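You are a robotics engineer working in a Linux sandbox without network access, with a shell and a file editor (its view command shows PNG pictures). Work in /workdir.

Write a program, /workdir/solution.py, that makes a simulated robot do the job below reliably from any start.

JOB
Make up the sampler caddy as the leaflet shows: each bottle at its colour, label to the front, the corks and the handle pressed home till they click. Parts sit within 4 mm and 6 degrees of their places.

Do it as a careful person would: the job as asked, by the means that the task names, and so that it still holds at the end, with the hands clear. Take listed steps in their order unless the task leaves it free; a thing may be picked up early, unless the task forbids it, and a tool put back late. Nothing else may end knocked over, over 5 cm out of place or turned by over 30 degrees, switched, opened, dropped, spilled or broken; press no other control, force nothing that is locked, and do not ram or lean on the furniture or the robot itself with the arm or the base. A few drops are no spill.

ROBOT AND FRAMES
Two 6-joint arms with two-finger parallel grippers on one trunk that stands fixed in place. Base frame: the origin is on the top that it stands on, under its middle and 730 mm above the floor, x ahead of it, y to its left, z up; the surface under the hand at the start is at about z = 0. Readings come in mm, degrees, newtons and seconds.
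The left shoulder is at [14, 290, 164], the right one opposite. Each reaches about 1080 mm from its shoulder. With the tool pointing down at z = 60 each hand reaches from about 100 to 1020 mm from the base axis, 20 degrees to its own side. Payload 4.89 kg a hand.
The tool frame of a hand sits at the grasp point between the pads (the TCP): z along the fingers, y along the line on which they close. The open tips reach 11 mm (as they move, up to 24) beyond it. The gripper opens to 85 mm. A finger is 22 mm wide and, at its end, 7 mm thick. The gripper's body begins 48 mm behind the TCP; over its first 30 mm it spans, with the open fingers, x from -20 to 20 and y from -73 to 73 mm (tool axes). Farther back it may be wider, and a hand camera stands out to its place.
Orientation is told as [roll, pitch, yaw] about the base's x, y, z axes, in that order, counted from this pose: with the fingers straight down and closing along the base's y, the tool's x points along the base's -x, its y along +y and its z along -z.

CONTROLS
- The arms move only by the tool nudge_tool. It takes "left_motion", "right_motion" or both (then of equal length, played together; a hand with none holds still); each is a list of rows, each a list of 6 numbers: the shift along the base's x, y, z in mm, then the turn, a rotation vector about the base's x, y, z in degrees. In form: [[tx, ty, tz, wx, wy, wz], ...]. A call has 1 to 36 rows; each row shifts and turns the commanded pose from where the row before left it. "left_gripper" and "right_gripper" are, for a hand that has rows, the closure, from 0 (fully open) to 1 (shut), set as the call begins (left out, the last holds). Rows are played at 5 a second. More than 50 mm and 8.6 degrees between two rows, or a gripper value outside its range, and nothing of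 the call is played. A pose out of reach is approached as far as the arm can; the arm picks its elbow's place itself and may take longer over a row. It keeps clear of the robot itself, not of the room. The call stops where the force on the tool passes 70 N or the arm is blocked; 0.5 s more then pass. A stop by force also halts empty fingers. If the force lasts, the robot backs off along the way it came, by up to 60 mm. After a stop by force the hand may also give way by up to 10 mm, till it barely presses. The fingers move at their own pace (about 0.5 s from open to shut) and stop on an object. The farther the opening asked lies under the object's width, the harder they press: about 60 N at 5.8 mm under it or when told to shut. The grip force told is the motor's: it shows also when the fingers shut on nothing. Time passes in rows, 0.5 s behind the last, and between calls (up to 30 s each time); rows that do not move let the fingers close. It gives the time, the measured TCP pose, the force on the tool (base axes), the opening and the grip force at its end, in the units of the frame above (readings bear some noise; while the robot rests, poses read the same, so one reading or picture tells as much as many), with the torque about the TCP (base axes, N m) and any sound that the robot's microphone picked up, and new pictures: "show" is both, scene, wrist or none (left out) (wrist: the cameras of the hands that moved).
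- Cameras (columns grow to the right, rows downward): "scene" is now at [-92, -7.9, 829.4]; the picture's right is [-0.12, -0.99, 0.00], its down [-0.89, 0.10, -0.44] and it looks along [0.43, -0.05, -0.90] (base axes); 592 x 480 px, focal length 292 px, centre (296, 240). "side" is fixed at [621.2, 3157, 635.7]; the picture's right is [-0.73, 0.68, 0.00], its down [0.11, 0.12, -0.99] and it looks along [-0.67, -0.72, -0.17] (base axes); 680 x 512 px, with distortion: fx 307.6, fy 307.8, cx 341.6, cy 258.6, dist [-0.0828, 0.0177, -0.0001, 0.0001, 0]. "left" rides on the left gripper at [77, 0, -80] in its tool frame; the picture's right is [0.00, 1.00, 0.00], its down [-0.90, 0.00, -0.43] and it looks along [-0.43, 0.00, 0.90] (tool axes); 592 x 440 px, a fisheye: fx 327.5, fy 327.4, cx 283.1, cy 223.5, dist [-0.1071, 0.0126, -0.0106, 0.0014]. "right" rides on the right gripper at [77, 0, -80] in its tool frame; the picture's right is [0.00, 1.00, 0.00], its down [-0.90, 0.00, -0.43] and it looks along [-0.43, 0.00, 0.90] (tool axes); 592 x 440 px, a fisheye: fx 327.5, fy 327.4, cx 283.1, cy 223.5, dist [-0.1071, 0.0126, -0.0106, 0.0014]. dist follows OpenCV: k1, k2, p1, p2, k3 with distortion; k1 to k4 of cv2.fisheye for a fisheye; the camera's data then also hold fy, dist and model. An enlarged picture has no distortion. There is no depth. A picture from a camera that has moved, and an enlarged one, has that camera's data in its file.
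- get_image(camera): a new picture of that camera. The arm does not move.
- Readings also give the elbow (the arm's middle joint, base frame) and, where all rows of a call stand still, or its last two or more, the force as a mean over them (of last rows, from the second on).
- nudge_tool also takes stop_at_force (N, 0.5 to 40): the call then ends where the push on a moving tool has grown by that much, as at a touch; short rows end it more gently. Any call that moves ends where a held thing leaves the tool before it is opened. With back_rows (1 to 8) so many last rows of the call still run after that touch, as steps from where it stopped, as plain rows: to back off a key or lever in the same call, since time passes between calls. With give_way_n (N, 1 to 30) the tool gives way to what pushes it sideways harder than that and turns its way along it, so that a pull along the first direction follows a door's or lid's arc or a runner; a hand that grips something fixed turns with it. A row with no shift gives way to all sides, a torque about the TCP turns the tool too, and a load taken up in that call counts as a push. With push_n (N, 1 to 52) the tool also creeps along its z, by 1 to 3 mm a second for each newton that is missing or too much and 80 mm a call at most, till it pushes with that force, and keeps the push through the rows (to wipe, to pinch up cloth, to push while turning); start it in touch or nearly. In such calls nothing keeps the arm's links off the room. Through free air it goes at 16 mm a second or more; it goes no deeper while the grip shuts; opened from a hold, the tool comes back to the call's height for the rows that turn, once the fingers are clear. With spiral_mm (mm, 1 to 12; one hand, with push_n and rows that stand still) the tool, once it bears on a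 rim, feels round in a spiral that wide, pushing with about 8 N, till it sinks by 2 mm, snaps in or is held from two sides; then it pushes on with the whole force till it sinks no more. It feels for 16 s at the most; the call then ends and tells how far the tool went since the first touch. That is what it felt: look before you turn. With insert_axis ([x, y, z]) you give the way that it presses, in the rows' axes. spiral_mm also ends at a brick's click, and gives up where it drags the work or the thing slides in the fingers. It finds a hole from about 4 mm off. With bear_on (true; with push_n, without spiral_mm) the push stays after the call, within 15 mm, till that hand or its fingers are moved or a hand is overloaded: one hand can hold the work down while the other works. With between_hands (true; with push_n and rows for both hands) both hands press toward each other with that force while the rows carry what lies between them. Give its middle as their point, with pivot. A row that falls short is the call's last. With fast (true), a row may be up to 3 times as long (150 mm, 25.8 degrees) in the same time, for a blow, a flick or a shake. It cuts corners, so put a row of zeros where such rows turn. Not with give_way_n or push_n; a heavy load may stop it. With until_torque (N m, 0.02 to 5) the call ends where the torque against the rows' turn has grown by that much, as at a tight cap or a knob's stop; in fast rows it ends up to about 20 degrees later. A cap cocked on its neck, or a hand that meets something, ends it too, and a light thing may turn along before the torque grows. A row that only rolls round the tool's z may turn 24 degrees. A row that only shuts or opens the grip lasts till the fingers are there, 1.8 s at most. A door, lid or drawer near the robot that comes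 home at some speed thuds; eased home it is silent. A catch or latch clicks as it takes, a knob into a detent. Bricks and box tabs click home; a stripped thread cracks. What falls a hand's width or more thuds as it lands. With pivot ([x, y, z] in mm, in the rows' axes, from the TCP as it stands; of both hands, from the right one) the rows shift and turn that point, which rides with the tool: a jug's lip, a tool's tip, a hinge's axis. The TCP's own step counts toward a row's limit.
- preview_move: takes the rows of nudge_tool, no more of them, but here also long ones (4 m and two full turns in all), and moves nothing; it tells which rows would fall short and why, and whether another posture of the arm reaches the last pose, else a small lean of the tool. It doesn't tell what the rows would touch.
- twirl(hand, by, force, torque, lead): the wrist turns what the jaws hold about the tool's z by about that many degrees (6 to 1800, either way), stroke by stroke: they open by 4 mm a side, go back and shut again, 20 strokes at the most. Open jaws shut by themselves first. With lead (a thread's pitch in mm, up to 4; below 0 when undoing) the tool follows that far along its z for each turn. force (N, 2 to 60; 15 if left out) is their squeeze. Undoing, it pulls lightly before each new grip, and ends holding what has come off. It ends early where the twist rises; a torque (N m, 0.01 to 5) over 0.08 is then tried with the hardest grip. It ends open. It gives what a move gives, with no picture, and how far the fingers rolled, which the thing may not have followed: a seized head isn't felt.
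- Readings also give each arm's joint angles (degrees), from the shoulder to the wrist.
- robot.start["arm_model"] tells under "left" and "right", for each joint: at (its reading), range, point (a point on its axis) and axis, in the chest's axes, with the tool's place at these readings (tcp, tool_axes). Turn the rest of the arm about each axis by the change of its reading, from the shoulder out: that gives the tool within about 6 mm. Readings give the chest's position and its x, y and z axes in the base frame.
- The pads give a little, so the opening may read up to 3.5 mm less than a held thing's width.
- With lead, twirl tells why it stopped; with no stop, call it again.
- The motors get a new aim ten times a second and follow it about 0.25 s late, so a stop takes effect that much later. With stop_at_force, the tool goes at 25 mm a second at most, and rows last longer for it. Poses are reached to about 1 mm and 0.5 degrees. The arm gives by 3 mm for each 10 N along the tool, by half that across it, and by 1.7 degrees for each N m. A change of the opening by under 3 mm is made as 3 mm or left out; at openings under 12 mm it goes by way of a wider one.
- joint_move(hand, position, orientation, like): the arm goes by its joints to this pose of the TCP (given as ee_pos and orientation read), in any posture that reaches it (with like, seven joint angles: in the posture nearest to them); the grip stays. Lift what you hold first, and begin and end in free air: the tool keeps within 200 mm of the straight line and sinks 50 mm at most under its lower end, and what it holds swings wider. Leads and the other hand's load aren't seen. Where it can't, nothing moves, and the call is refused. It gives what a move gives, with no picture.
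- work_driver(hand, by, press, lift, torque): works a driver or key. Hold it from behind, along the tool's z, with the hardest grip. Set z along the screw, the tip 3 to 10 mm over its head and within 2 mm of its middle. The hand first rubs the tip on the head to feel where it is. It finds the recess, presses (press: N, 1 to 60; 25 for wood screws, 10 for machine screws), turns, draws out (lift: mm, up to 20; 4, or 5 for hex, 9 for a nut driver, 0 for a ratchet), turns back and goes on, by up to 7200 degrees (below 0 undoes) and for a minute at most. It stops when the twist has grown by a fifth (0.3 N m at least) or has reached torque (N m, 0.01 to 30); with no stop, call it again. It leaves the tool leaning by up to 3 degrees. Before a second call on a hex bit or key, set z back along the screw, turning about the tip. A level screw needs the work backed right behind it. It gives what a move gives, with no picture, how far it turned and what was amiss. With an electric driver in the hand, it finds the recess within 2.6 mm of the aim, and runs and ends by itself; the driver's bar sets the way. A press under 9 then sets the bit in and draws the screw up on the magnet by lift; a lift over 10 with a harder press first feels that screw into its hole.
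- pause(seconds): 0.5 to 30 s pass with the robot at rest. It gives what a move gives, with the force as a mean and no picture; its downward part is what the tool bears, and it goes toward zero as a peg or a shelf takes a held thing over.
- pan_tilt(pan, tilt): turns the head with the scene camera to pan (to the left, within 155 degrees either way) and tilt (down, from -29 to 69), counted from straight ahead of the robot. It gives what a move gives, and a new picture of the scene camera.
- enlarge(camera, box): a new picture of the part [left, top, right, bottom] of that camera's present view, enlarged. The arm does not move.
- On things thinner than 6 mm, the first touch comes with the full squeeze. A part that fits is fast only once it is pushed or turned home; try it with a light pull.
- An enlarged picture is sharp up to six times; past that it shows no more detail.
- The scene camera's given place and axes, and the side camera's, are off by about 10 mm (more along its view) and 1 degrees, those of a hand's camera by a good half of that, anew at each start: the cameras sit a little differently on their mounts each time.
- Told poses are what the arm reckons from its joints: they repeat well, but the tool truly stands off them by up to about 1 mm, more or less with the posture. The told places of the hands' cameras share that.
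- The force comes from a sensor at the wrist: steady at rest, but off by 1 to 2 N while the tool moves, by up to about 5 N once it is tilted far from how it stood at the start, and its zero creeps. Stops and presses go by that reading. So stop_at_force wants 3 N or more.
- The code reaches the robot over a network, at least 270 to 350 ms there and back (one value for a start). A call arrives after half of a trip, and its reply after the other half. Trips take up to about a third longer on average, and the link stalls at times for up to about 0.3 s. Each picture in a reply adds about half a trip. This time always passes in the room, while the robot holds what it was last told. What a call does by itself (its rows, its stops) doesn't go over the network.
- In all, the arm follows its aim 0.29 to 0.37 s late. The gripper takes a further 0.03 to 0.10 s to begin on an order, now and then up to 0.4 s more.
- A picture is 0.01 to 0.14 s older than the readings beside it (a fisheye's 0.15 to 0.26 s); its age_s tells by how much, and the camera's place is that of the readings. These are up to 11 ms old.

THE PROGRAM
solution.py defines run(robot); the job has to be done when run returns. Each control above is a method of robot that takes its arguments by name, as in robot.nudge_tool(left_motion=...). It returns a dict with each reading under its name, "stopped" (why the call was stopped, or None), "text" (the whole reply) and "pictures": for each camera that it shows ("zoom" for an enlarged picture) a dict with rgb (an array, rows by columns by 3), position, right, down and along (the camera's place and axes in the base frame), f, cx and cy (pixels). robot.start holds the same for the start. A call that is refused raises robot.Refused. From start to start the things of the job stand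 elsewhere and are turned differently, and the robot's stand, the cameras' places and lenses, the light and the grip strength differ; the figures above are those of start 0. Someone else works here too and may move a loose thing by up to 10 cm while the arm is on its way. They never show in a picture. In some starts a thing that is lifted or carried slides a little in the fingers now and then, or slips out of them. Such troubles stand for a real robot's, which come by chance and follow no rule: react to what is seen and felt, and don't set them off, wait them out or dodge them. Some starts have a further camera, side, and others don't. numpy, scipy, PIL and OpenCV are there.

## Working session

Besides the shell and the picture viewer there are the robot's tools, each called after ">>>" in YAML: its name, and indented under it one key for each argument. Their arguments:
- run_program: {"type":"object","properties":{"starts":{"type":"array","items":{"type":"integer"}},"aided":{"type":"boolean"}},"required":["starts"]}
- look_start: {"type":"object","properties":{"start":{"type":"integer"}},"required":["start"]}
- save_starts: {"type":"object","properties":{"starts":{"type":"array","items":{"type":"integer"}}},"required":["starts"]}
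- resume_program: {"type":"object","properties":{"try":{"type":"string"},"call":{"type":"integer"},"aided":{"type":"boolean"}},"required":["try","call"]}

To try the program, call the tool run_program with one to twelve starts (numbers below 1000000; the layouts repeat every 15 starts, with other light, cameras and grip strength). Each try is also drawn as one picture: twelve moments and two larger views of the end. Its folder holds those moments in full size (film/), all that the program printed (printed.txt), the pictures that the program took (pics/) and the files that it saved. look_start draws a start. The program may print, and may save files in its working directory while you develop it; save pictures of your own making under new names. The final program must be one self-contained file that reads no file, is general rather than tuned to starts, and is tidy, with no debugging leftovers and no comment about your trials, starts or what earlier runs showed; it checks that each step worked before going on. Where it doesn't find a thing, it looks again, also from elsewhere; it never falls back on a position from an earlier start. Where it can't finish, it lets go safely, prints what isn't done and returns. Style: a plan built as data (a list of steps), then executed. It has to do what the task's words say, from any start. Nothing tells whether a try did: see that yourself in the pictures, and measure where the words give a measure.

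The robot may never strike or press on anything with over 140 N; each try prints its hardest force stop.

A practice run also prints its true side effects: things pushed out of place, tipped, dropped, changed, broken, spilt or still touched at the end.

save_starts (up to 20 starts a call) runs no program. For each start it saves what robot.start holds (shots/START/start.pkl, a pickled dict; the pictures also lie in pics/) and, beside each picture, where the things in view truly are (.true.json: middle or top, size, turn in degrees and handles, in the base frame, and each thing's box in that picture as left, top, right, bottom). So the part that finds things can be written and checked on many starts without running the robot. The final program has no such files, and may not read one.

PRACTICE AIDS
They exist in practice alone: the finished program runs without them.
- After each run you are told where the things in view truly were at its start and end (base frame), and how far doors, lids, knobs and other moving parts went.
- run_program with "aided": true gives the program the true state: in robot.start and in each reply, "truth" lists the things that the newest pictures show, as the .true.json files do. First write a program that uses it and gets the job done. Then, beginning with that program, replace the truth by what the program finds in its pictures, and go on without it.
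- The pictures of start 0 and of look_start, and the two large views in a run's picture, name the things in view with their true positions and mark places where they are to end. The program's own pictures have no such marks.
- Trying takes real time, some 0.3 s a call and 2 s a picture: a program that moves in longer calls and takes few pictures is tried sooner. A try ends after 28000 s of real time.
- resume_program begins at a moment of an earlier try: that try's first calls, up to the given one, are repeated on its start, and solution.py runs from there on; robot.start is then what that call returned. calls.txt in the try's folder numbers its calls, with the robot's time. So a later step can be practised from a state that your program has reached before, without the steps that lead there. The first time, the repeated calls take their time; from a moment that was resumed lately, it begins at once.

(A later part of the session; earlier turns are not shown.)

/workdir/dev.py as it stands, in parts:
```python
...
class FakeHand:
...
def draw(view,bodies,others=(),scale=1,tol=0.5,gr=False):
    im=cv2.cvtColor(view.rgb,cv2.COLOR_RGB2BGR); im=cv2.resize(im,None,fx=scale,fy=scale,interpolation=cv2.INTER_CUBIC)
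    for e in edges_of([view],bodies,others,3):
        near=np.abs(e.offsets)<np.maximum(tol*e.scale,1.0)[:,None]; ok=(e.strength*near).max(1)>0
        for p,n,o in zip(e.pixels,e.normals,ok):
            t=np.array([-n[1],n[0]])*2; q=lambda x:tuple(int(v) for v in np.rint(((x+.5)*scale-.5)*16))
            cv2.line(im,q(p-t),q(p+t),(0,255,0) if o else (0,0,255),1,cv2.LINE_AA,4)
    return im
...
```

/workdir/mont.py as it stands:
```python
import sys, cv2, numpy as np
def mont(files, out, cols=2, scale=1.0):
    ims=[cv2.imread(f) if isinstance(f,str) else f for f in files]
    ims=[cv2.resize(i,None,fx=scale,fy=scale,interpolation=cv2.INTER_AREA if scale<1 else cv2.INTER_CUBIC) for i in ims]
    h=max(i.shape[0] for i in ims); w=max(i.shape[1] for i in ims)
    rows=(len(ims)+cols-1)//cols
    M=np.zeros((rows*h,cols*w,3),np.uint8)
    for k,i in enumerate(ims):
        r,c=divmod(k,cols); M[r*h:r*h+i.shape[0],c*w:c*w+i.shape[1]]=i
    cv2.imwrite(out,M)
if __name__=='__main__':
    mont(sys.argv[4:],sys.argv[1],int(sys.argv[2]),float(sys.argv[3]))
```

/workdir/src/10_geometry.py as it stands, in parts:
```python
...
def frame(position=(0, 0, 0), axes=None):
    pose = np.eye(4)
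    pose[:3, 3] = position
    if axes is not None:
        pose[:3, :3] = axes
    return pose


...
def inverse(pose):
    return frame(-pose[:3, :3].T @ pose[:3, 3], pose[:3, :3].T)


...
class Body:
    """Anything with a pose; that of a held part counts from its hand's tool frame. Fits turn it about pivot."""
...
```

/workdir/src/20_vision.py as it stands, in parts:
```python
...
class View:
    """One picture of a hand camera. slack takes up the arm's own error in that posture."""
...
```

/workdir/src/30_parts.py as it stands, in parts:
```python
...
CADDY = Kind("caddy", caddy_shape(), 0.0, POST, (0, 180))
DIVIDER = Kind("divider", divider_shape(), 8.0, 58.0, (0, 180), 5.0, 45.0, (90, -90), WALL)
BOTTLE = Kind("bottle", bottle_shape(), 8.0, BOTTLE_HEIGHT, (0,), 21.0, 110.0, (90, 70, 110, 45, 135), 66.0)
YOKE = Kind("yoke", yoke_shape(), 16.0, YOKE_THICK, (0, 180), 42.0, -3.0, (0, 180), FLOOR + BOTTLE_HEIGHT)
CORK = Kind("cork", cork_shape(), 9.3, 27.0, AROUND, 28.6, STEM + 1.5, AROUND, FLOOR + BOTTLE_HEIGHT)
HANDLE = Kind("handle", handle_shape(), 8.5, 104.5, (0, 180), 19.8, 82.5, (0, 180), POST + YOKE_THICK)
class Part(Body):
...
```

```bash
cd /workdir && grep -v "^left_\|^right_\|^chest\|^head" runs/010_start0/printed.txt | cut -c1-210
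```

```text
survey [204.65 300.   331.92] 2.1367306105552246 [  4.41 176.89 331.92   9.97   0.77  -4.34]
survey [331.51 130.   330.84] 0.0 [-20.52 469.27 330.84  28.4  -10.09  17.96]
survey [277.99 -41.07 331.92] 0.0 [-47.21 523.82 331.92   8.91  -4.55  26.86]
survey [ 320.   -175.05  281.15] 0.0 [-54.49 635.39 281.15   0.     0.   -35.51]
survey [ 245.21 -286.82  263.1 ] 0.0 [-64.75 718.29 263.1    0.     0.    34.75]
survey [ 375.51 -263.85  263.1 ] 0.0 [-54.98 741.11 263.1    0.     0.   -75.02]
parts [('caddy', array([ 359., -109.])), ('divider', array([ 246., -324.])), ('divider', array([ 243., -384.])), ('divider', array([ 240., -444.])), ('lemon bottle', array([350., 147.])), ('melon bottle', array
calib [ 380.87 -109.01  187.66] 0.0
calib [ 356.06 -142.36  264.94] 0.0
calib [ 321.67 -102.4   173.78] 0.0
calib [ 361.15 -101.    208.64] 0.0
mount [ 0.46  1.71  2.08 -0.7   0.49  0.66] [0.96, 0.97, 0.86, 0.91] [array([ 0.05,  0.16, -0.01, -0.06,  0.01,  0.04]), array([-0.17, -0.13, -0.1 ,  0.03,  0.  , -0.01]), array([ 0.22,  0.24,  0.07, -0.01,  0.
choose divider 0.32 left (90, 0, 0) True
  [58] v10 rest divider q=0.95 [ 245.36 -324.3     8.01]  vs truth [-0.64 -0.3   0.01] yaw -0.2 tilt 0
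  grasp error [ 0.25  0.19 -0.16 -0.1   0.1   0.18] 4.7
  [71] v11 rest caddy q=0.93 [ 359.5  -107.98   -0.09]  vs truth [ 0.49  1.   -0.09] yaw -0.6 tilt 0
  [71] v12 held divider q=0.95 [340.99 -65.25 174.7 ] moved [ 1.51 -0.09 -2.99 -0.41 -1.08 -0.03] vs truth [-1.5  -0.63  2.7 ] yaw 0.4 tilt 0
  [78] v13 held divider q=0.93 [341.56 -65.67  61.21] moved [ 1.    0.03 -1.89  0.06 -0.45 -0.04] vs truth [-1.74 -0.78  4.21] yaw 0.5 tilt 1
  [78] v13 rest caddy q=0.99 [ 359.56 -108.27   -0.09]  vs truth [ 0.55  0.7  -0.09] yaw -0.7 tilt 0
  entry offset [ 0.76 -0.42 41.5   0.2  -0.14  0.14]
   [81] left at [344.  -64.6 113. ] off [ -0.4    0.84 -11.34  -0.16   0.05  -0.14] f [-1.5  0.1  0.9] w 4.7 stopped in row 3 (left hand): the force on the tool changed by as much as was asked; the commanded po
  entered False 49.13156090846781 [-1.5  0.1  0.9]
  depth 41.13156090846781 [-1.5  0.1  0.9]
   [88] left at [343.6 -64.2  77. ] off [ 0.4  -0.4  36.   -0.62  0.17  0.31] f [-0.1 -1.   1.5] w 4.7 stopped in row 5 (left hand): it sank and bears again, or is held from two sides; the commanded pose is now
  spiral 5.1160108758503995 [-0.1 -1.   1.5] clock: 88.2
left joints allow a turn about the tool's z of: [240.0, -100.0]
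the left tool went since the first touch: [-0.3, 0.3, -36.2]
stopped in row 5 (left hand): it sank and bears again, or is held from two sides; the commanded pose is now the measured one
  [94] v14 rest caddy q=0.91 [ 360.42 -107.12   -0.11]  vs truth [-0.59 -0.16 -0.11] yaw -0.7 tilt 0
  [94] v14 placed divider q=0.96 [342.24 -64.27   8.73] moved [ 0.55 -0.56  0.81  0.34 -0.33  0.03] vs truth [ 0.01 -0.2   0.73] yaw -0.7 tilt 0
choose divider 0.02 left (90, 0, 0) True
  [101] v15 rest divider q=0.94 [ 242.45 -383.97    8.01]  vs truth [-0.55  0.03  0.01] yaw -0.3 tilt 0
  grasp error [-0.15 -0.06 -0.96 -0.    0.   -0.25] 4.7
  [117] v16 rest caddy q=0.93 [ 360.98 -106.57   -0.11]  vs truth [-0.04  0.38 -0.11] yaw -0.6 tilt 0
  [117] v17 held divider q=0.98 [ 359.49 -107.45  174.68] moved [ 1.37 -0.06 -2.95 -0.29 -1.18 -0.04] vs truth [-0.85 -0.8   2.67] yaw 0.1 tilt 0
  [123] v18 held divider q=0.98 [ 360.11 -106.75   61.64] moved [ 0.84  0.   -1.54 -0.02 -0.36 -0.02] vs truth [-1.98 -0.85  4.64] yaw 0.2 tilt 1
  [123] v18 rest caddy q=1.00 [ 360.85 -106.96   -0.1 ]  vs truth [-0.17 -0.01 -0.1 ] yaw -0.7 tilt 0
  entry offset [-0.93  0.15 41.66  0.17  0.29 -0.17]
  entered True 37.16225986195877 [-0.8 -0.2  0.5]
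   [131] left at [ 361.8 -106.3   77. ] off [ 1.1   0.25 -1.55 -0.13 -0.38  0.17] f [-2.7 -1.1  1.3] w 4.7 stopped in row 7 (left hand): the force on the tool changed by as much as was asked; the commanded pose
  went False 13.562259861958779 [-2.7 -1.1  1.3]
  depth 5.562259861958779 [-2.7 -1.1  1.3]
   [149] left at [ 359.2 -107.4   75.7] off [ 2.6   1.1   1.3   0.4   0.6  -1.12] f [ 1.5 -3.5  6.5] w 4.7  {'the left tool went since the first touch': [-2.9, -0.8, -1.0]}
  spiral 4.246757885745964 [ 1.5 -3.5  6.5] clock: 148.7
left joints allow a turn about the tool's z of: [240.0, -100.0]
the left tool went since the first touch: [-2.9, -0.8, -1.0]
   [153] left at [ 358.4 -105.2  102.6] off [ 1.35 -1.62  3.09 -0.47 -0.42  0.52] f [-0.7 -0.1  0.3] w 14.8  {}
  [155] v19 rest caddy q=0.88 [ 360.4  -107.39   -0.1 ]  vs truth [ 0.37  0.55 -0.1 ] yaw -0.5 tilt 0
  [155] v19 placed divider q=0.97 [ 360.03 -108.4     8.87] moved [ 0.78 -0.73  0.98  0.79 -0.09  0.39] vs truth [-0.38 -0.55  0.87] yaw -0.1 tilt 0
choose divider 0.62 left (90, 0, 0) True
  [162] v20 rest divider q=0.95 [ 239.78 -443.79    8.01]  vs truth [-0.22  0.2   0.01] yaw 0.1 tilt 0
  grasp error [ 0.55  0.57  0.44  0.1  -0.2  -0.29] 4.7
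  [176] v21 rest caddy q=0.89 [ 360.81 -106.89   -0.09]  vs truth [ 0.78  1.04 -0.09] yaw -0.4 tilt 0
  [176] v22 held divider q=0.98 [ 378.35 -151.18  174.79] moved [ 1.62 -0.07 -2.47 -0.23 -1.07 -0.05] vs truth [-1.07 -0.31  2.79] yaw 0.5 tilt 0
  [183] v23 held divider q=0.86 [ 376.33 -151.78   60.25] moved [ 0.91  0.03 -0.57 -0.28  2.43 -0.17] vs truth [-2.59 -1.4   3.23] yaw 0.6 tilt 1
  [183] v23 rest caddy q=1.00 [ 360.75 -107.16   -0.09]  vs truth [ 0.73  0.77 -0.09] yaw -0.4 tilt 0
  entry offset [ 0.06  0.04 41.63 -0.18  0.04 -0.03]
   [187] left at [ 381.8 -149.5  113.8] off [-0.41 -0.05 -9.58  0.18 -0.04 -0.07] f [-0.2 -0.1  1. ] w 4.7 stopped in row 5 (left hand): the force on the tool changed by as much as was asked; the commanded pose
  entered False 47.389477475131244 [-0.2 -0.1  1. ]
  depth 39.389477475131244 [-0.2 -0.1  1. ]
   [204] left at [ 382.7 -147.1  113.1] off [-0.9  -2.4   0.7   0.61  0.35  0.91] f [-2.1 -1.8 11.1] w 4.7  {'the left tool went since the first touch': [1.3, 2.7, -0.7]}
  spiral 38.692169644740375 [-2.1 -1.8 11.1] clock: 204.5
left joints allow a turn about the tool's z of: [240.0, -100.0]
the left tool went since the first touch: [1.3, 2.7, -0.7]
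   [209] left at [ 382.  -145.8  137.9] off [-0.13 -0.9   5.19 -0.54 -0.54 -1.01] f [-1.2 -0.3  0.4] w 14.8  {}
  [211] v24 rest caddy q=0.89 [ 360.21 -107.09   -0.09]  vs truth [ 0.18 -0.17 -0.09] yaw -0.1 tilt 0
  [211] v24 placed divider q=0.69 [ 377.02 -150.76    9.27] moved [-0.34 -1.47  1.42  1.2   0.15  0.19] vs truth [  2.48   0.89 -19.74] yaw 1.1 tilt 37
choose lemon bottle 0.2 left (90, 0, 0) True
  [217] v25 rest lemon bottle q=0.89 [350.02 146.57   8.02]  vs truth [ 0.03 -0.43 -0.48] yaw -1.3 tilt 0
  grasp error [-0.1   0.78  0.16 -0.1   0.   -0.02] 20.7
  [232] v26 rest caddy q=0.89 [ 360.35 -106.74   -0.11]  vs truth [ 0.32  0.16 -0.11] yaw -0.1 tilt 0
  [232] v27 held lemon bottle q=0.93 [331.36 -41.8  173.54] moved [ 1.35 -0.07 -0.92 -0.24  0.03 -1.3 ] vs truth [-0.62 -0.35  1.04] yaw 0.2 tilt 0
  [239] v28 held lemon bottle q=0.89 [333.86 -42.37  82.3 ] moved [ 0.58 -0.03 -1.06 -0.01 -0.29 -0.04] vs truth [-0.78 -0.55  1.79] yaw -0.2 tilt 0
  [239] v28 rest caddy q=0.97 [ 360.42 -106.93   -0.14]  vs truth [ 0.38 -0.03 -0.14] yaw -0.1 tilt 0
  entry offset [-0.64  0.6  62.96  0.19 -0.02  0.34]
  entered True 58.10422927018146 [-0.5  0.5 -1.3]
  went True 11.804229270181452 [-0.9  0.5 -0.6]
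   [251] left at [334.2 -41.1 142.2] off [ 0.29 -0.17 -5.31 -0.19  0.02 -0.34] f [-1.3  0.1 -0.8] w 20.7 stopped in row 4 (left hand): the force on the tool changed by as much as was asked; the commanded pose n
  depth 2.3042292701814517 [-1.3  0.1 -0.8]
  [257] v29 rest caddy q=0.88 [ 360.4  -107.34   -0.16]  vs truth [ 0.36 -0.44 -0.16] yaw -0.1 tilt 0
  [257] v29 placed lemon bottle q=0.61 [333.87 -40.44  10.6 ] moved [-1.31  1.64  2.66  1.3   0.62 -0.07] vs truth [-0.3   0.17  2.08] yaw -0.1 tilt 0
choose melon bottle 0.83 left (90, 0, 0) True
  [262] v30 rest melon bottle q=0.91 [357.36 289.13   8.01]  vs truth [ 0.36  0.13 -0.49] yaw -0.9 tilt 0
  grasp error [-0.09  0.45  0.07 -0.2   0.1   0.05] 20.7
  [276] v31 rest caddy q=0.87 [ 360.55 -106.71   -0.16]  vs truth [ 0.5   0.18 -0.16] yaw -0.0 tilt 0
  [276] v32 held melon bottle q=0.94 [349.7  -86.39 174.35] moved [ 1.45 -0.11 -2.14 -0.31 -0.2  -1.03] vs truth [-0.57 -0.65  1.85] yaw -0.2 tilt 0
  [283] v33 held melon bottle q=0.86 [350.7  -85.68  81.2 ] moved [ 0.07 -0.09 -0.14 -0.1  -0.    0.  ] vs truth [-0.33  0.41  1.7 ] yaw -0.1 tilt 1
  [283] v33 rest caddy q=0.94 [ 360.34 -106.47   -0.18]  vs truth [ 0.28  0.41 -0.18] yaw -0.0 tilt 0
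  entry offset [-0.44 -0.58 63.04 -0.2   0.03 -0.07]
  entered True 59.39579409051731 [-0.1 -0.7 -1.7]
  went True 11.895794090517313 [-1.   0.2 -1.4]
   [293] left at [352.1 -84.3 141.8] off [ 0.18  0.03 -5.29  0.2  -0.03  0.07] f [-0.9 -0.9 -1.4] w 20.7 stopped in row 4 (left hand): the force on the tool changed by as much as was asked; the commanded pose n
  depth 2.295794090517319 [-0.9 -0.9 -1.4]
  [299] v34 rest caddy q=0.87 [ 360.27 -106.92   -0.18]  vs truth [ 0.21 -0.05 -0.18] yaw -0.1 tilt 0
  [299] v34 placed melon bottle q=0.57 [352.92 -84.53   9.88] moved [ 0.05  1.98  2.02  1.55  0.14 -0.22] vs truth [-0.76  0.45  1.35] yaw -0.3 tilt 0
choose pistachio bottle 0.31 left (90, 0, 0) True
  [303] v35 rest pistachio bottle q=0.93 [346.11  75.18   8.01]  vs truth [ 0.11  0.18 -0.49] yaw -0.8 tilt 0
  grasp error [-0.07 -0.72  1.07 -0.    0.2  -0.11] 20.7
  [316] v36 rest caddy q=0.88 [ 360.59 -106.37   -0.18]  vs truth [ 0.54  0.5  -0.18] yaw -0.1 tilt 0
  [316] v37 held pistachio bottle q=0.94 [ 369.09 -127.81  172.57] moved [ 0.51  0.04 -0.05 -0.38 -0.26 -1.13] vs truth [-0.23 -0.17  0.06] yaw -0.2 tilt 0
  [323] v38 held pistachio bottle q=0.78 [ 368.9  -126.79   86.87] moved [ 4.24  0.13 -5.74 -0.78 -1.93  0.14] vs truth [-2.92  0.48  5.33] yaw -0.2 tilt 0
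  [323] v38 rest caddy q=0.92 [ 360.49 -106.83   -0.2 ]  vs truth [ 0.43  0.03 -0.2 ] yaw -0.1 tilt 0
  entry offset [ 0.16  0.37 63.78 -0.13 -0.23 -0.06]
  entered True 59.132326129525836 [-0.9 -0.5 -1.2]
  went True 14.739732380707181 [-1.1  0.   4. ]
   [333] left at [ 373.5 -126.8  143.6] off [ 0.56 -0.17 -9.75  0.04  0.2   0.06] f [-0.4  0.3 -1.3] w 20.7 stopped in row 3 (left hand): the force on the tool changed by as much as was asked; the commanded pos
  depth 6.731989719757848 [-0.4  0.3 -1.3]
   [350] left at [ 372.9 -126.8  143.1] off [0.6  0.   0.5  0.02 0.22 1.  ] f [ 0.6 -1.   5.3] w 20.7  {'the left tool went since the first touch': [-0.7, 0.3, -0.1]}
  spiral 6.218018525744014 [ 0.6 -1.   5.3] clock: 350.4
left joints allow a turn about the tool's z of: [240.0, -100.0]
the left tool went since the first touch: [-0.7, 0.3, -0.1]
   [357] left at [ 372.6 -125.7  200.1] off [ 0.79 -0.19  2.98 -0.1  -0.57  0.01] f [-0.4  0.   0.2] w 60.1  {}
  [357] v39 rest caddy q=0.82 [ 360.32 -107.2    -0.19]  vs truth [ 0.26  0.66 -0.19] yaw -0.1 tilt 0
  [357] v39 placed pistachio bottle q=0.66 [ 370.07 -130.35   12.12] moved [ 1.54  0.    4.36  1.1  -0.03  0.44] vs truth [-1.21 -0.    3.61] yaw 0.3 tilt 0
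choose aniseed bottle 0.46 left (90, 0, 0) True
  [362] v40 rest aniseed bottle q=0.91 [353.74 217.82   8.02]  vs truth [ 0.74 -0.18 -0.48] yaw -1.4 tilt 0
  grasp error [ 0.34 -0.22  0.46 -0.2   0.2   0.13] 20.7
  [377] v41 rest caddy q=0.78 [ 360.88 -106.29   -0.17]  vs truth [ 0.82  1.56 -0.17] yaw -0.1 tilt 0
  [377] v42 held aniseed bottle q=0.95 [ 387.25 -171.86  173.81] moved [ 1.25 -0.14 -1.2  -0.42 -0.03 -1.37] vs truth [-0.02 -0.5   1.31] yaw 0.1 tilt 0
  [383] v43 held aniseed bottle q=0.90 [ 388.75 -171.53   81.79] moved [ 0.64  0.06 -0.98 -0.01 -0.36 -0.23] vs truth [-0.72  0.11  2.29] yaw 0.5 tilt 0
  [383] v43 rest caddy q=0.89 [ 360.51 -106.85   -0.18]  vs truth [ 0.44  0.99 -0.18] yaw -0.1 tilt 0
  entry offset [ 0.94  0.53 63.72  0.14 -0.33  0.06]
  entered True 59.288668219080506 [-0.4 -0.3 -0.9]
  went True 12.488668219080495 [-0.6  0.2 -0.5]
   [394] left at [ 390.1 -171.2  142.1] off [-0.17 -0.11 -5.1  -0.14  0.33 -0.06] f [-0.3  0.  -1.5] w 20.7 stopped in row 5 (left hand): the force on the tool changed by as much as was asked; the commanded pos
  depth 2.088668219080489 [-0.3  0.  -1.5]
  [400] v44 rest caddy q=0.81 [ 360.42 -106.78   -0.15]  vs truth [ 0.36  1.06 -0.15] yaw -0.0 tilt 0
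  [400] v44 placed aniseed bottle q=0.63 [ 390.13 -171.      9.8 ] moved [0.05 2.33 2.11 1.41 0.1  0.33] vs truth [-0.42  0.05  1.28] yaw 0.3 tilt 0
choose yoke 0.2 left (0, 0, 0) True
  [407] v45 rest yoke q=1.00 [ 325.65 -388.08   16.  ]  vs truth [-0.35 -0.08 -0.1 ] yaw 0.0 tilt 0
  grasp error [-0.27  0.16  1.   -0.1  -0.11  0.08] 42.1
  [422] v46 rest caddy q=0.00 [ 360.42 -106.78   -0.15]  vs truth [ 0.36  1.06 -0.15] yaw -0.0 tilt 0
TRUTH UPDATE caddy [ 360.42 -106.78   -0.15] -67.03522559566338 {'name': 'sampler caddy', 'centre': [360.0, -108.0, 56.0], 'size': [219.0, 60.0, 112.0], 'yaw': -67.0, 'tilt': 0, 'foot_top_z': [0.0, 112.0]}
  [425] v48 rest caddy q=0.00 [ 360. -108.    0.]  vs truth [0. 0. 0.] yaw 0.0 tilt 0
  [425] v49 held yoke q=0.99 [ 359.42 -108.37  172.91] moved [ 0.17 -0.33 -0.01 -0.07 -0.19  0.05] vs truth [-0.58  0.62 -0.19] yaw -0.4 tilt 0
  entry offset [-0.43  0.63 36.51  0.06  0.39  0.15]
  entered True 136.60957905803178 [-0.2  0.4  1.1]
  went True 116.40957905803178 [-0.4 -0.6  1. ]
   [436] left at [ 359.9 -108.2  131.7] off [ 0.4   0.39 -3.11  0.27 -0.14 -0.15] f [-0.9  0.3  1.9] w 42.1 stopped in row 5 (left hand): the force on the tool changed by as much as was asked; the commanded pos
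  depth 0.10917453357424733 [-0.9  0.3  1.9]
  [442] v50 rest caddy q=1.00 [ 360.6  -107.46    0.  ]  vs truth [0.6  0.54 0.  ] yaw -0.1 tilt 0
  [442] v50 placed yoke q=0.98 [ 360.08 -108.27  112.21] moved [ 0.54 -0.79  0.21  0.32 -0.13  0.15] vs truth [ 0.06 -0.27  0.11] yaw 0.1 tilt 0
choose cork 0.05 left (30, 0, 330) True
  [450] v51 rest cork q=1.00 [245.08 153.49   9.32]  vs truth [ 0.08 -0.51 -0.18] yaw 0.0 tilt 0
  grasp error [-0.32  0.16  0.07 -0.   -0.3   0.2 ] 28.9
  [464] v52 rest caddy q=0.99 [ 360.52 -107.65    0.01]  vs truth [0.51 0.34 0.01] yaw -0.1 tilt 0
  [464] v53 held cork q=0.99 [332.72 -42.12 172.1 ] moved [ 0.29 -0.14  0.02 -0.18 -0.53  0.  ] vs truth [-0.32 -0.08  0.6 ] yaw -0.0 tilt 0
  entry offset [-0.4   0.65 19.8   0.38  0.3   0.1 ]
  entered True 135.60471154194275 [-0.8  0.   0.8]
  went True 132.40471154194276 [-1.2 -0.1  1.2]
   [472] left at [333.2 -42.5 170. ] off [-0.01 -0.09 -5.3  -0.38 -0.3  -0.1 ] f [-0.8  0.1  2.2] w 28.9 stopped in row 4 (left hand): the force on the tool changed by as much as was asked; the commanded pose n
  depth 2.304711541942737 [-0.8  0.1  2.2]
   [476] left at [334.3 -44.3 141.7] off [-1.1   1.8  28.3   0.8   0.67  0.  ] f [-4.9  4.1 49.6] w 28.5  {'heard': 'snap'}
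  pressed -25.997136933238465 [-4.9  4.1 49.6] clock: 476.1
left joints allow a turn about the tool's z of: [150.0, -190.0]
heard: snap
   [480] left at [332.9 -42.1 150.6] off [ 1.46 -2.34 21.1  -0.75 -0.54 -0.1 ] f [-0.3  0.   0.6] w 38.2  {}
  [482] v54 rest caddy q=1.00 [ 360.59 -107.99    0.01]  vs truth [0.57 0.01 0.01] yaw -0.0 tilt 0
  [482] v54 placed cork q=0.96 [333.55 -42.53 129.94] moved [-0.48  0.5   1.63  0.38 -0.05  0.17] vs truth [-0.54  0.49  0.44] yaw 0.1 tilt 0
choose cork 0.56 left (60, 15, 300) True
  [490] v55 rest cork q=1.00 [251.95 289.42   9.31]  vs truth [-0.05  0.42 -0.19] yaw 0.0 tilt 0
  grasp error [ 0.17  0.4   0.79 -0.03  0.1   0.1 ] 28.9
  [505] v56 rest caddy q=0.97 [ 360.71 -107.53    0.02]  vs truth [0.68 0.46 0.02] yaw -0.1 tilt 0
  [505] v57 held cork q=1.00 [351.19 -86.47 172.64] moved [ 0.26 -0.13 -0.09  0.02 -0.48 -0.  ] vs truth [ 0.09 -0.34  0.14] yaw 0.1 tilt 0
  entry offset [ 0.58 -0.37 20.37 -0.09  0.01  0.25]
  entered True 136.18695276146684 [ 0.3 -0.2  0.8]
  went True 132.69448656883742 [ 0.5 -0.5  1.1]
   [514] left at [353.5 -90.1 172.6] off [-0.21  0.3  -5.39  0.09 -0.01 -0.25] f [ 0.2 -0.4  1.7] w 28.9 stopped in row 5 (left hand): the force on the tool changed by as much as was asked; the commanded pose n
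  depth 2.38695276146683 [ 0.2 -0.4  1.7]
   [518] left at [354.3 -91.9 143.6] off [-0.8   1.8  29.    0.15  0.17  0.03] f [-5.5  3.8 46.7] w 28.5  {'heard': 'snap'}
  pressed -26.627912064847322 [-5.5  3.8 46.7] clock: 517.5
left joints allow a turn about the tool's z of: [150.0, -190.0]
heard: snap
   [522] left at [356.7 -97.5 153.3] off [ 0.62 -1.61 19.26 -0.09 -0.04  0.2 ] f [0.6 0.1 0.7] w 39.8  {}
  [524] v58 rest caddy q=0.98 [ 360.56 -107.5     0.02]  vs truth [0.54 0.5  0.02] yaw -0.1 tilt 0
  [524] v58 placed cork q=0.92 [352.36 -86.33 129.84] moved [-0.22  1.12  1.51  0.34 -0.11 -0.  ] vs truth [ 0.31 -0.26  0.34] yaw -0.1 tilt 0
choose cork 0.02 left (30, 0, 330) True
  [532] v59 rest cork q=0.99 [241.8   85.39   9.32]  vs truth [ 0.8  -0.61 -0.18] yaw -0.0 tilt 0
  grasp error [-0.37  0.04  0.27 -0.1  -0.2  -0.1 ] 28.9
  [545] v60 rest caddy q=0.72 [ 360.88 -107.36    0.02]  vs truth [0.86 0.63 0.02] yaw 0.0 tilt 0
  [545] v61 held cork q=0.99 [ 369.68 -128.53  172.32] moved [ 0.58 -0.15 -0.19 -0.25 -0.47  0.  ] vs truth [ 0.58 -0.45 -0.18] yaw 0.2 tilt 0
  entry offset [ 0.25 -0.72 19.9  -0.27  0.19 -0.32]
  entered True 135.61886419186823 [-0.5 -1.4  1.2]
  went True 132.51886419186826 [ 0.3 -0.9  0.8]
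   [556] left at [ 370.5 -130.1  170.1] off [-0.18  0.84 -5.42  0.27 -0.19  0.32] f [ 0.  -0.9  1.9] w 28.9 stopped in row 4 (left hand): the force on the tool changed by as much as was asked; the commanded pos
  depth 2.418864191868238 [ 0.  -0.9  1.9]
   [560] left at [ 371.7 -131.3  141.7] off [-1.2  1.2 28.4  0.4  0.6  0. ] f [-6.4  2.7 51.3] w 28.5  {'heard': 'snap'}
  pressed -25.982558747752577 [-6.4  2.7 51.3] clock: 559.8
left joints allow a turn about the tool's z of: [150.0, -190.0]
heard: snap
   [565] left at [ 370.6 -129.7  149.1] off [ 1.13 -1.53 22.6  -0.31 -0.56  0.1 ] f [-0.2 -1.2  0.3] w 39.8  {}
  [567] v62 rest caddy q=1.00 [ 360.51 -107.59    0.03]  vs truth [0.49 0.4  0.03] yaw -0.1 tilt 0
  [567] v62 placed cork q=0.91 [ 369.56 -130.12  129.95] moved [0.82 0.04 1.62 0.34 0.2  0.04] vs truth [-0.53 -0.16  0.45] yaw -0.1 tilt 0
choose cork 0.48 left (60, 15, 300) True
  [575] v63 rest cork q=1.00 [248.45 221.64   9.31]  vs truth [ 0.45 -0.36 -0.19] yaw -0.0 tilt 0
  grasp error [-0.18  0.02  0.18  0.27 -0.1   0.1 ] 28.9
  [589] v64 rest caddy q=0.73 [ 361.05 -107.33    0.02]  vs truth [1.02 0.66 0.02] yaw 0.0 tilt 0
  [589] v65 held cork q=0.99 [ 387.6  -172.28  172.56] moved [ 0.35 -0.1  -0.16  0.07 -0.49  0.  ] vs truth [-0.44 -0.2   1.06] yaw 0.3 tilt 0
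  entry offset [ 0.15  0.32 19.97  0.22 -0.22  0.29]
  entered True 135.69198967039645 [0.7 0.1 1.1]
  went True 132.69198967039645 [-0.6 -0.7  0.8]
   [598] left at [ 390.3 -175.8  172.2] off [-0.11 -0.17 -5.58 -0.18  0.13 -0.32] f [-0.2 -0.7  1. ] w 28.9 stopped in row 4 (left hand): the force on the tool changed by as much as was asked; the commanded pos
  depth 2.5917953738552058 [-0.2 -0.7  1. ]
   [602] left at [ 391.8 -177.6  143.6] off [-1.5   1.8  28.6   0.5   0.11  0.07] f [-1.9  4.4 49.9] w 28.5  {'heard': 'snap'}
  pressed -26.041657716440653 [-1.9  4.4 49.9] clock: 601.9
left joints allow a turn about the tool's z of: [160.0, -190.0]
heard: snap
   [607] left at [ 393.  -182.9  149.7] off [ 1.82 -1.97 22.85 -0.54 -0.02  0.25] f [-0.1 -0.5 -0.2] w 39.4  {}
  [608] v66 rest caddy q=0.98 [ 360.8  -107.32    0.01]  vs truth [0.76 0.67 0.01] yaw -0.1 tilt 0
  [608] v66 placed cork q=0.89 [ 387.87 -172.62  130.12] moved [ 0.33 -0.14  1.8   0.38 -0.19 -0.02] vs truth [-0.19  0.47  0.62] yaw -2.1 tilt 0
choose handle 1.04 left (0, -15, 0) True
  [614] v67 rest handle q=0.93 [ 407.91 -392.93    8.51]  vs truth [-0.1  -0.93 -0.24] yaw 0.1 tilt 0
  grasp error [0.64 0.27 0.4  0.02 0.2  0.11] 19.5
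  [628] v68 rest caddy q=0.85 [ 361.43 -107.4     0.02]  vs truth [1.4  0.59 0.02] yaw 0.1 tilt 0
  [628] v69 held handle q=0.88 [ 358.86 -105.09  172.49] moved [ 0.9  -0.28 -0.2   0.42  1.3   0.07] vs truth [-1.53  1.88 -0.28] yaw -0.4 tilt 0
  entry offset [-0.39 -0.55 24.21 -0.14  0.08  0.03]
  entered True 110.60767102888524 [-1.3  0.6  0.9]
  went True 102.61891167434091 [-2.4  0.2  0.6]
   [640] left at [ 359.4 -104.5  208.6] off [ 1.03 -0.42 -4.42 -0.04 -0.16 -0.03] f [-0.7 -1.2  1.8] w 19.5 stopped in row 5 (left hand): the force on the tool changed by as much as was asked; the commanded pos
  depth 1.4156310925118305 [-0.7 -1.2  1.8]
   [644] left at [ 360.5 -106.4  173.4] off [-1.1   1.9  35.2   1.52  1.27  0.12] f [-7.8  0.  40.4] w 22.2  {'heard': 'snap'}
  pressed -33.64088086807516 [-7.8  0.  40.4] clock: 643.6
left joints allow a turn about the tool's z of: [150.0, -190.0]
heard: snap
   [646] left at [ 360.6 -106.4  174.7] off [-0.1  0.  -1.3  0.   0.   0. ] f [-1.6 -0.5  0.7] w 30.0  {'heard': 'pop'}
   [649] left at [356.2 -96.6 182.3] off [ 0.2  -1.31 19.58 -1.49 -0.84 -0.04] f [ 0.  -0.3  0.6] w 30.0  {}
  [650] v70 rest caddy q=0.96 [ 360.62 -107.42    0.03]  vs truth [0.59 0.57 0.03] yaw 0.1 tilt 0
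  [650] v70 placed handle q=0.95 [ 360.54 -107.49  100.62] moved [ 0.04 -0.04  2.29  0.06 -0.06 -0.11] vs truth [ 0.43 -0.46  0.87] yaw -0.1 tilt 0
```

View /workdir/runs/010_start0/film.png

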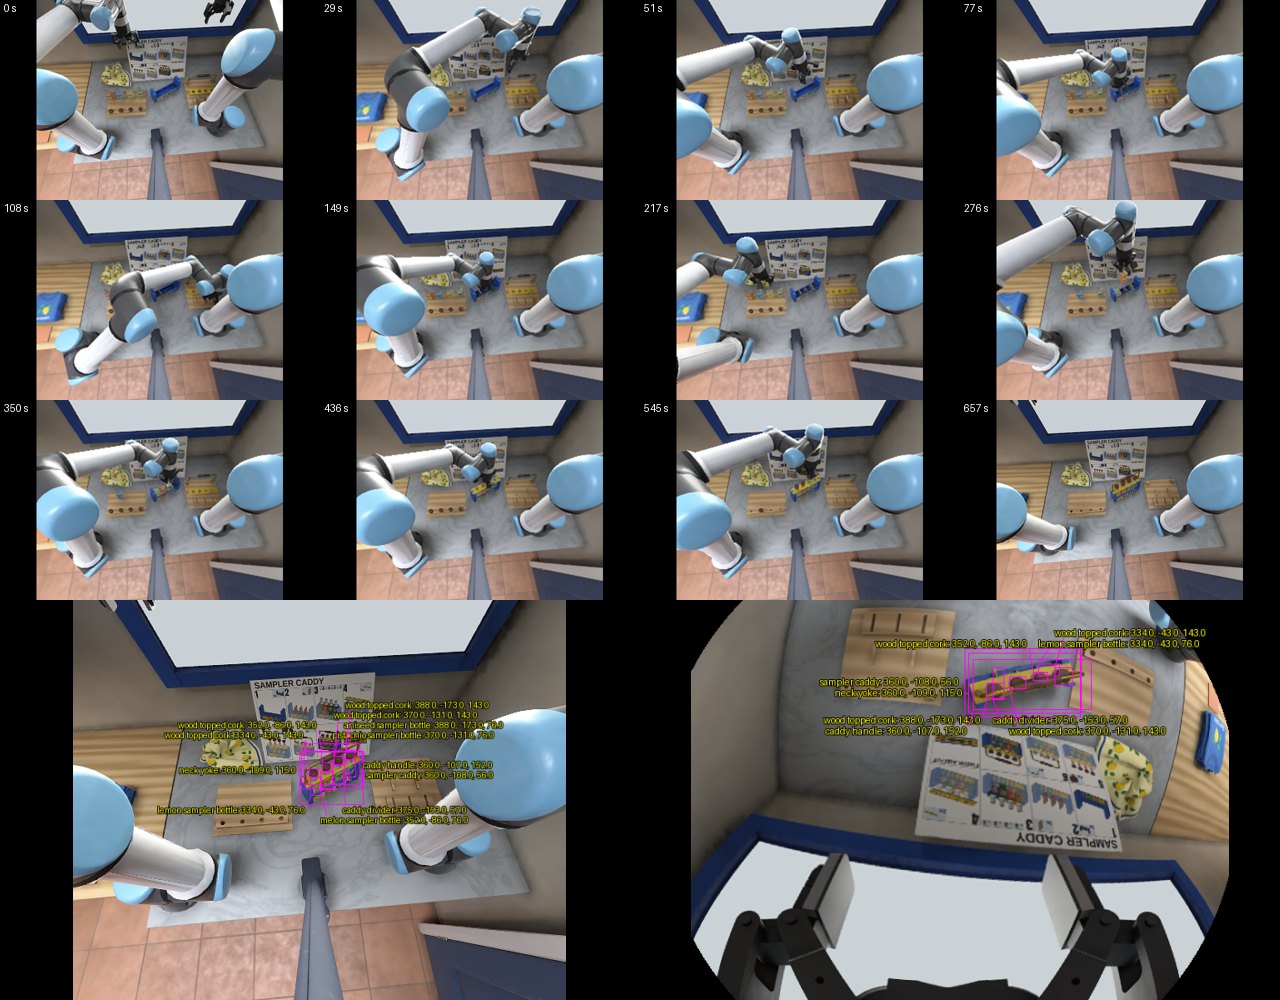

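```bash
cd /workdir && ls -la --time-style=full-iso runs/010_start0 | head -12; cat >> dev.py <<'E'
def kind_of(name):
    return dict(caddy=CADDY, divider=DIVIDER, yoke=YOKE, cork=CORK, handle=HANDLE, bottle=BOTTLE)[name.split()[-1]]
class Log:
    def __init__(s,run):
        s.dir=glob.glob(f'/workdir/runs/{run:03d}_*')[0]; s.log=pickle.load(open(s.dir+'/log.pkl','rb')); s.fits=s.log['fits']; s.n=len(s.log['views'])
    def view(s,i,mount=None):
        l=s.log['views'][i]; pic={**l['pic'],'rgb':cv2.imdecode(l['pic']['rgb'],1)}
        v=View(pic,FakeHand(l['tool'],l['w'],mount or Body(pose=l['mount'].copy()))); v.truth=l['truth']; v.index=i; return v
    def fit(s,k):
        f=s.fits[k]; v=s.view(f['view']); v.slack.pose=f['slack'].copy()
        def mk(n,p,h):
            q=Part(kind_of(n),n,p.copy())
            if h: q.hand=v.hand; q.pivot=inverse(q.pose)@frame((0,0,12))
            return q
        return v,mk(f['name'],f['pose'],f['held']),[mk(*o) for o in f['others']]
    def find(s,view,tag=None,name=None):
        return [k for k,f in enumerate(s.fits) if f['view']==view and tag in (None,f['tag']) and name in (None,f['name'])]
    def show(s,views,out='tmp/a.png',cols=3,scale=1,plain=False):
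        ims=[]
        for i in views:
            ks=s.find(i); v=s.view(i); im=cv2.cvtColor(v.rgb,cv2.COLOR_RGB2BGR)
            if ks and not plain:
                fs=[s.fit(k) for k in ks]; v=fs[-1][0]; bodies=list({p.name:p for _,p,_ in fs}.values())
                im=draw(v,bodies,[o for o in fs[-1][2] if not any(o.name==b.name and np.allclose(o.pose,b.pose,atol=12) for b in bodies)])
            cv2.putText(im,str(i),(5,22),0,.8,(255,255,255),2); ims.append(im)
        mont(ims,out,cols,scale)
E
python3 -c "
from dev import *
L=Log(10); L.show([10,12,13,25,27,38]); L.show([0,1,2,3,4,5],'tmp/b.png'); L.show([14,29,50,53,66,70],'tmp/c.png')"
```

```text
total 10568
drwxr-xr-x  4 agent agent    4096 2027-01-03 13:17:53.103187328 +0000 .
drwxr-xr-x 11 agent agent    4096 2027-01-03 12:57:21.359135375 +0000 ..
-rw-r--r--  1 agent agent    6362 1970-01-01 00:00:00.000000000 +0000 calls.txt
drwxr-xr-x  2 agent agent    4096 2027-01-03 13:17:53.075187327 +0000 film
-rw-r--r--  1 agent agent 1323644 1970-01-01 00:00:00.000000000 +0000 film.png
-rw-r--r--  1 agent agent 9383449 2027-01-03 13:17:30.703186383 +0000 log.pkl
drwxr-xr-x  2 agent agent    4096 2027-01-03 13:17:24.384571799 +0000 pics
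-rw-r--r--  1 agent agent   30950 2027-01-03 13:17:24.451186119 +0000 printed.txt
-rw-r--r--  1 agent agent   48088 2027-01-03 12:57:21.367179194 +0000 solution.py
```

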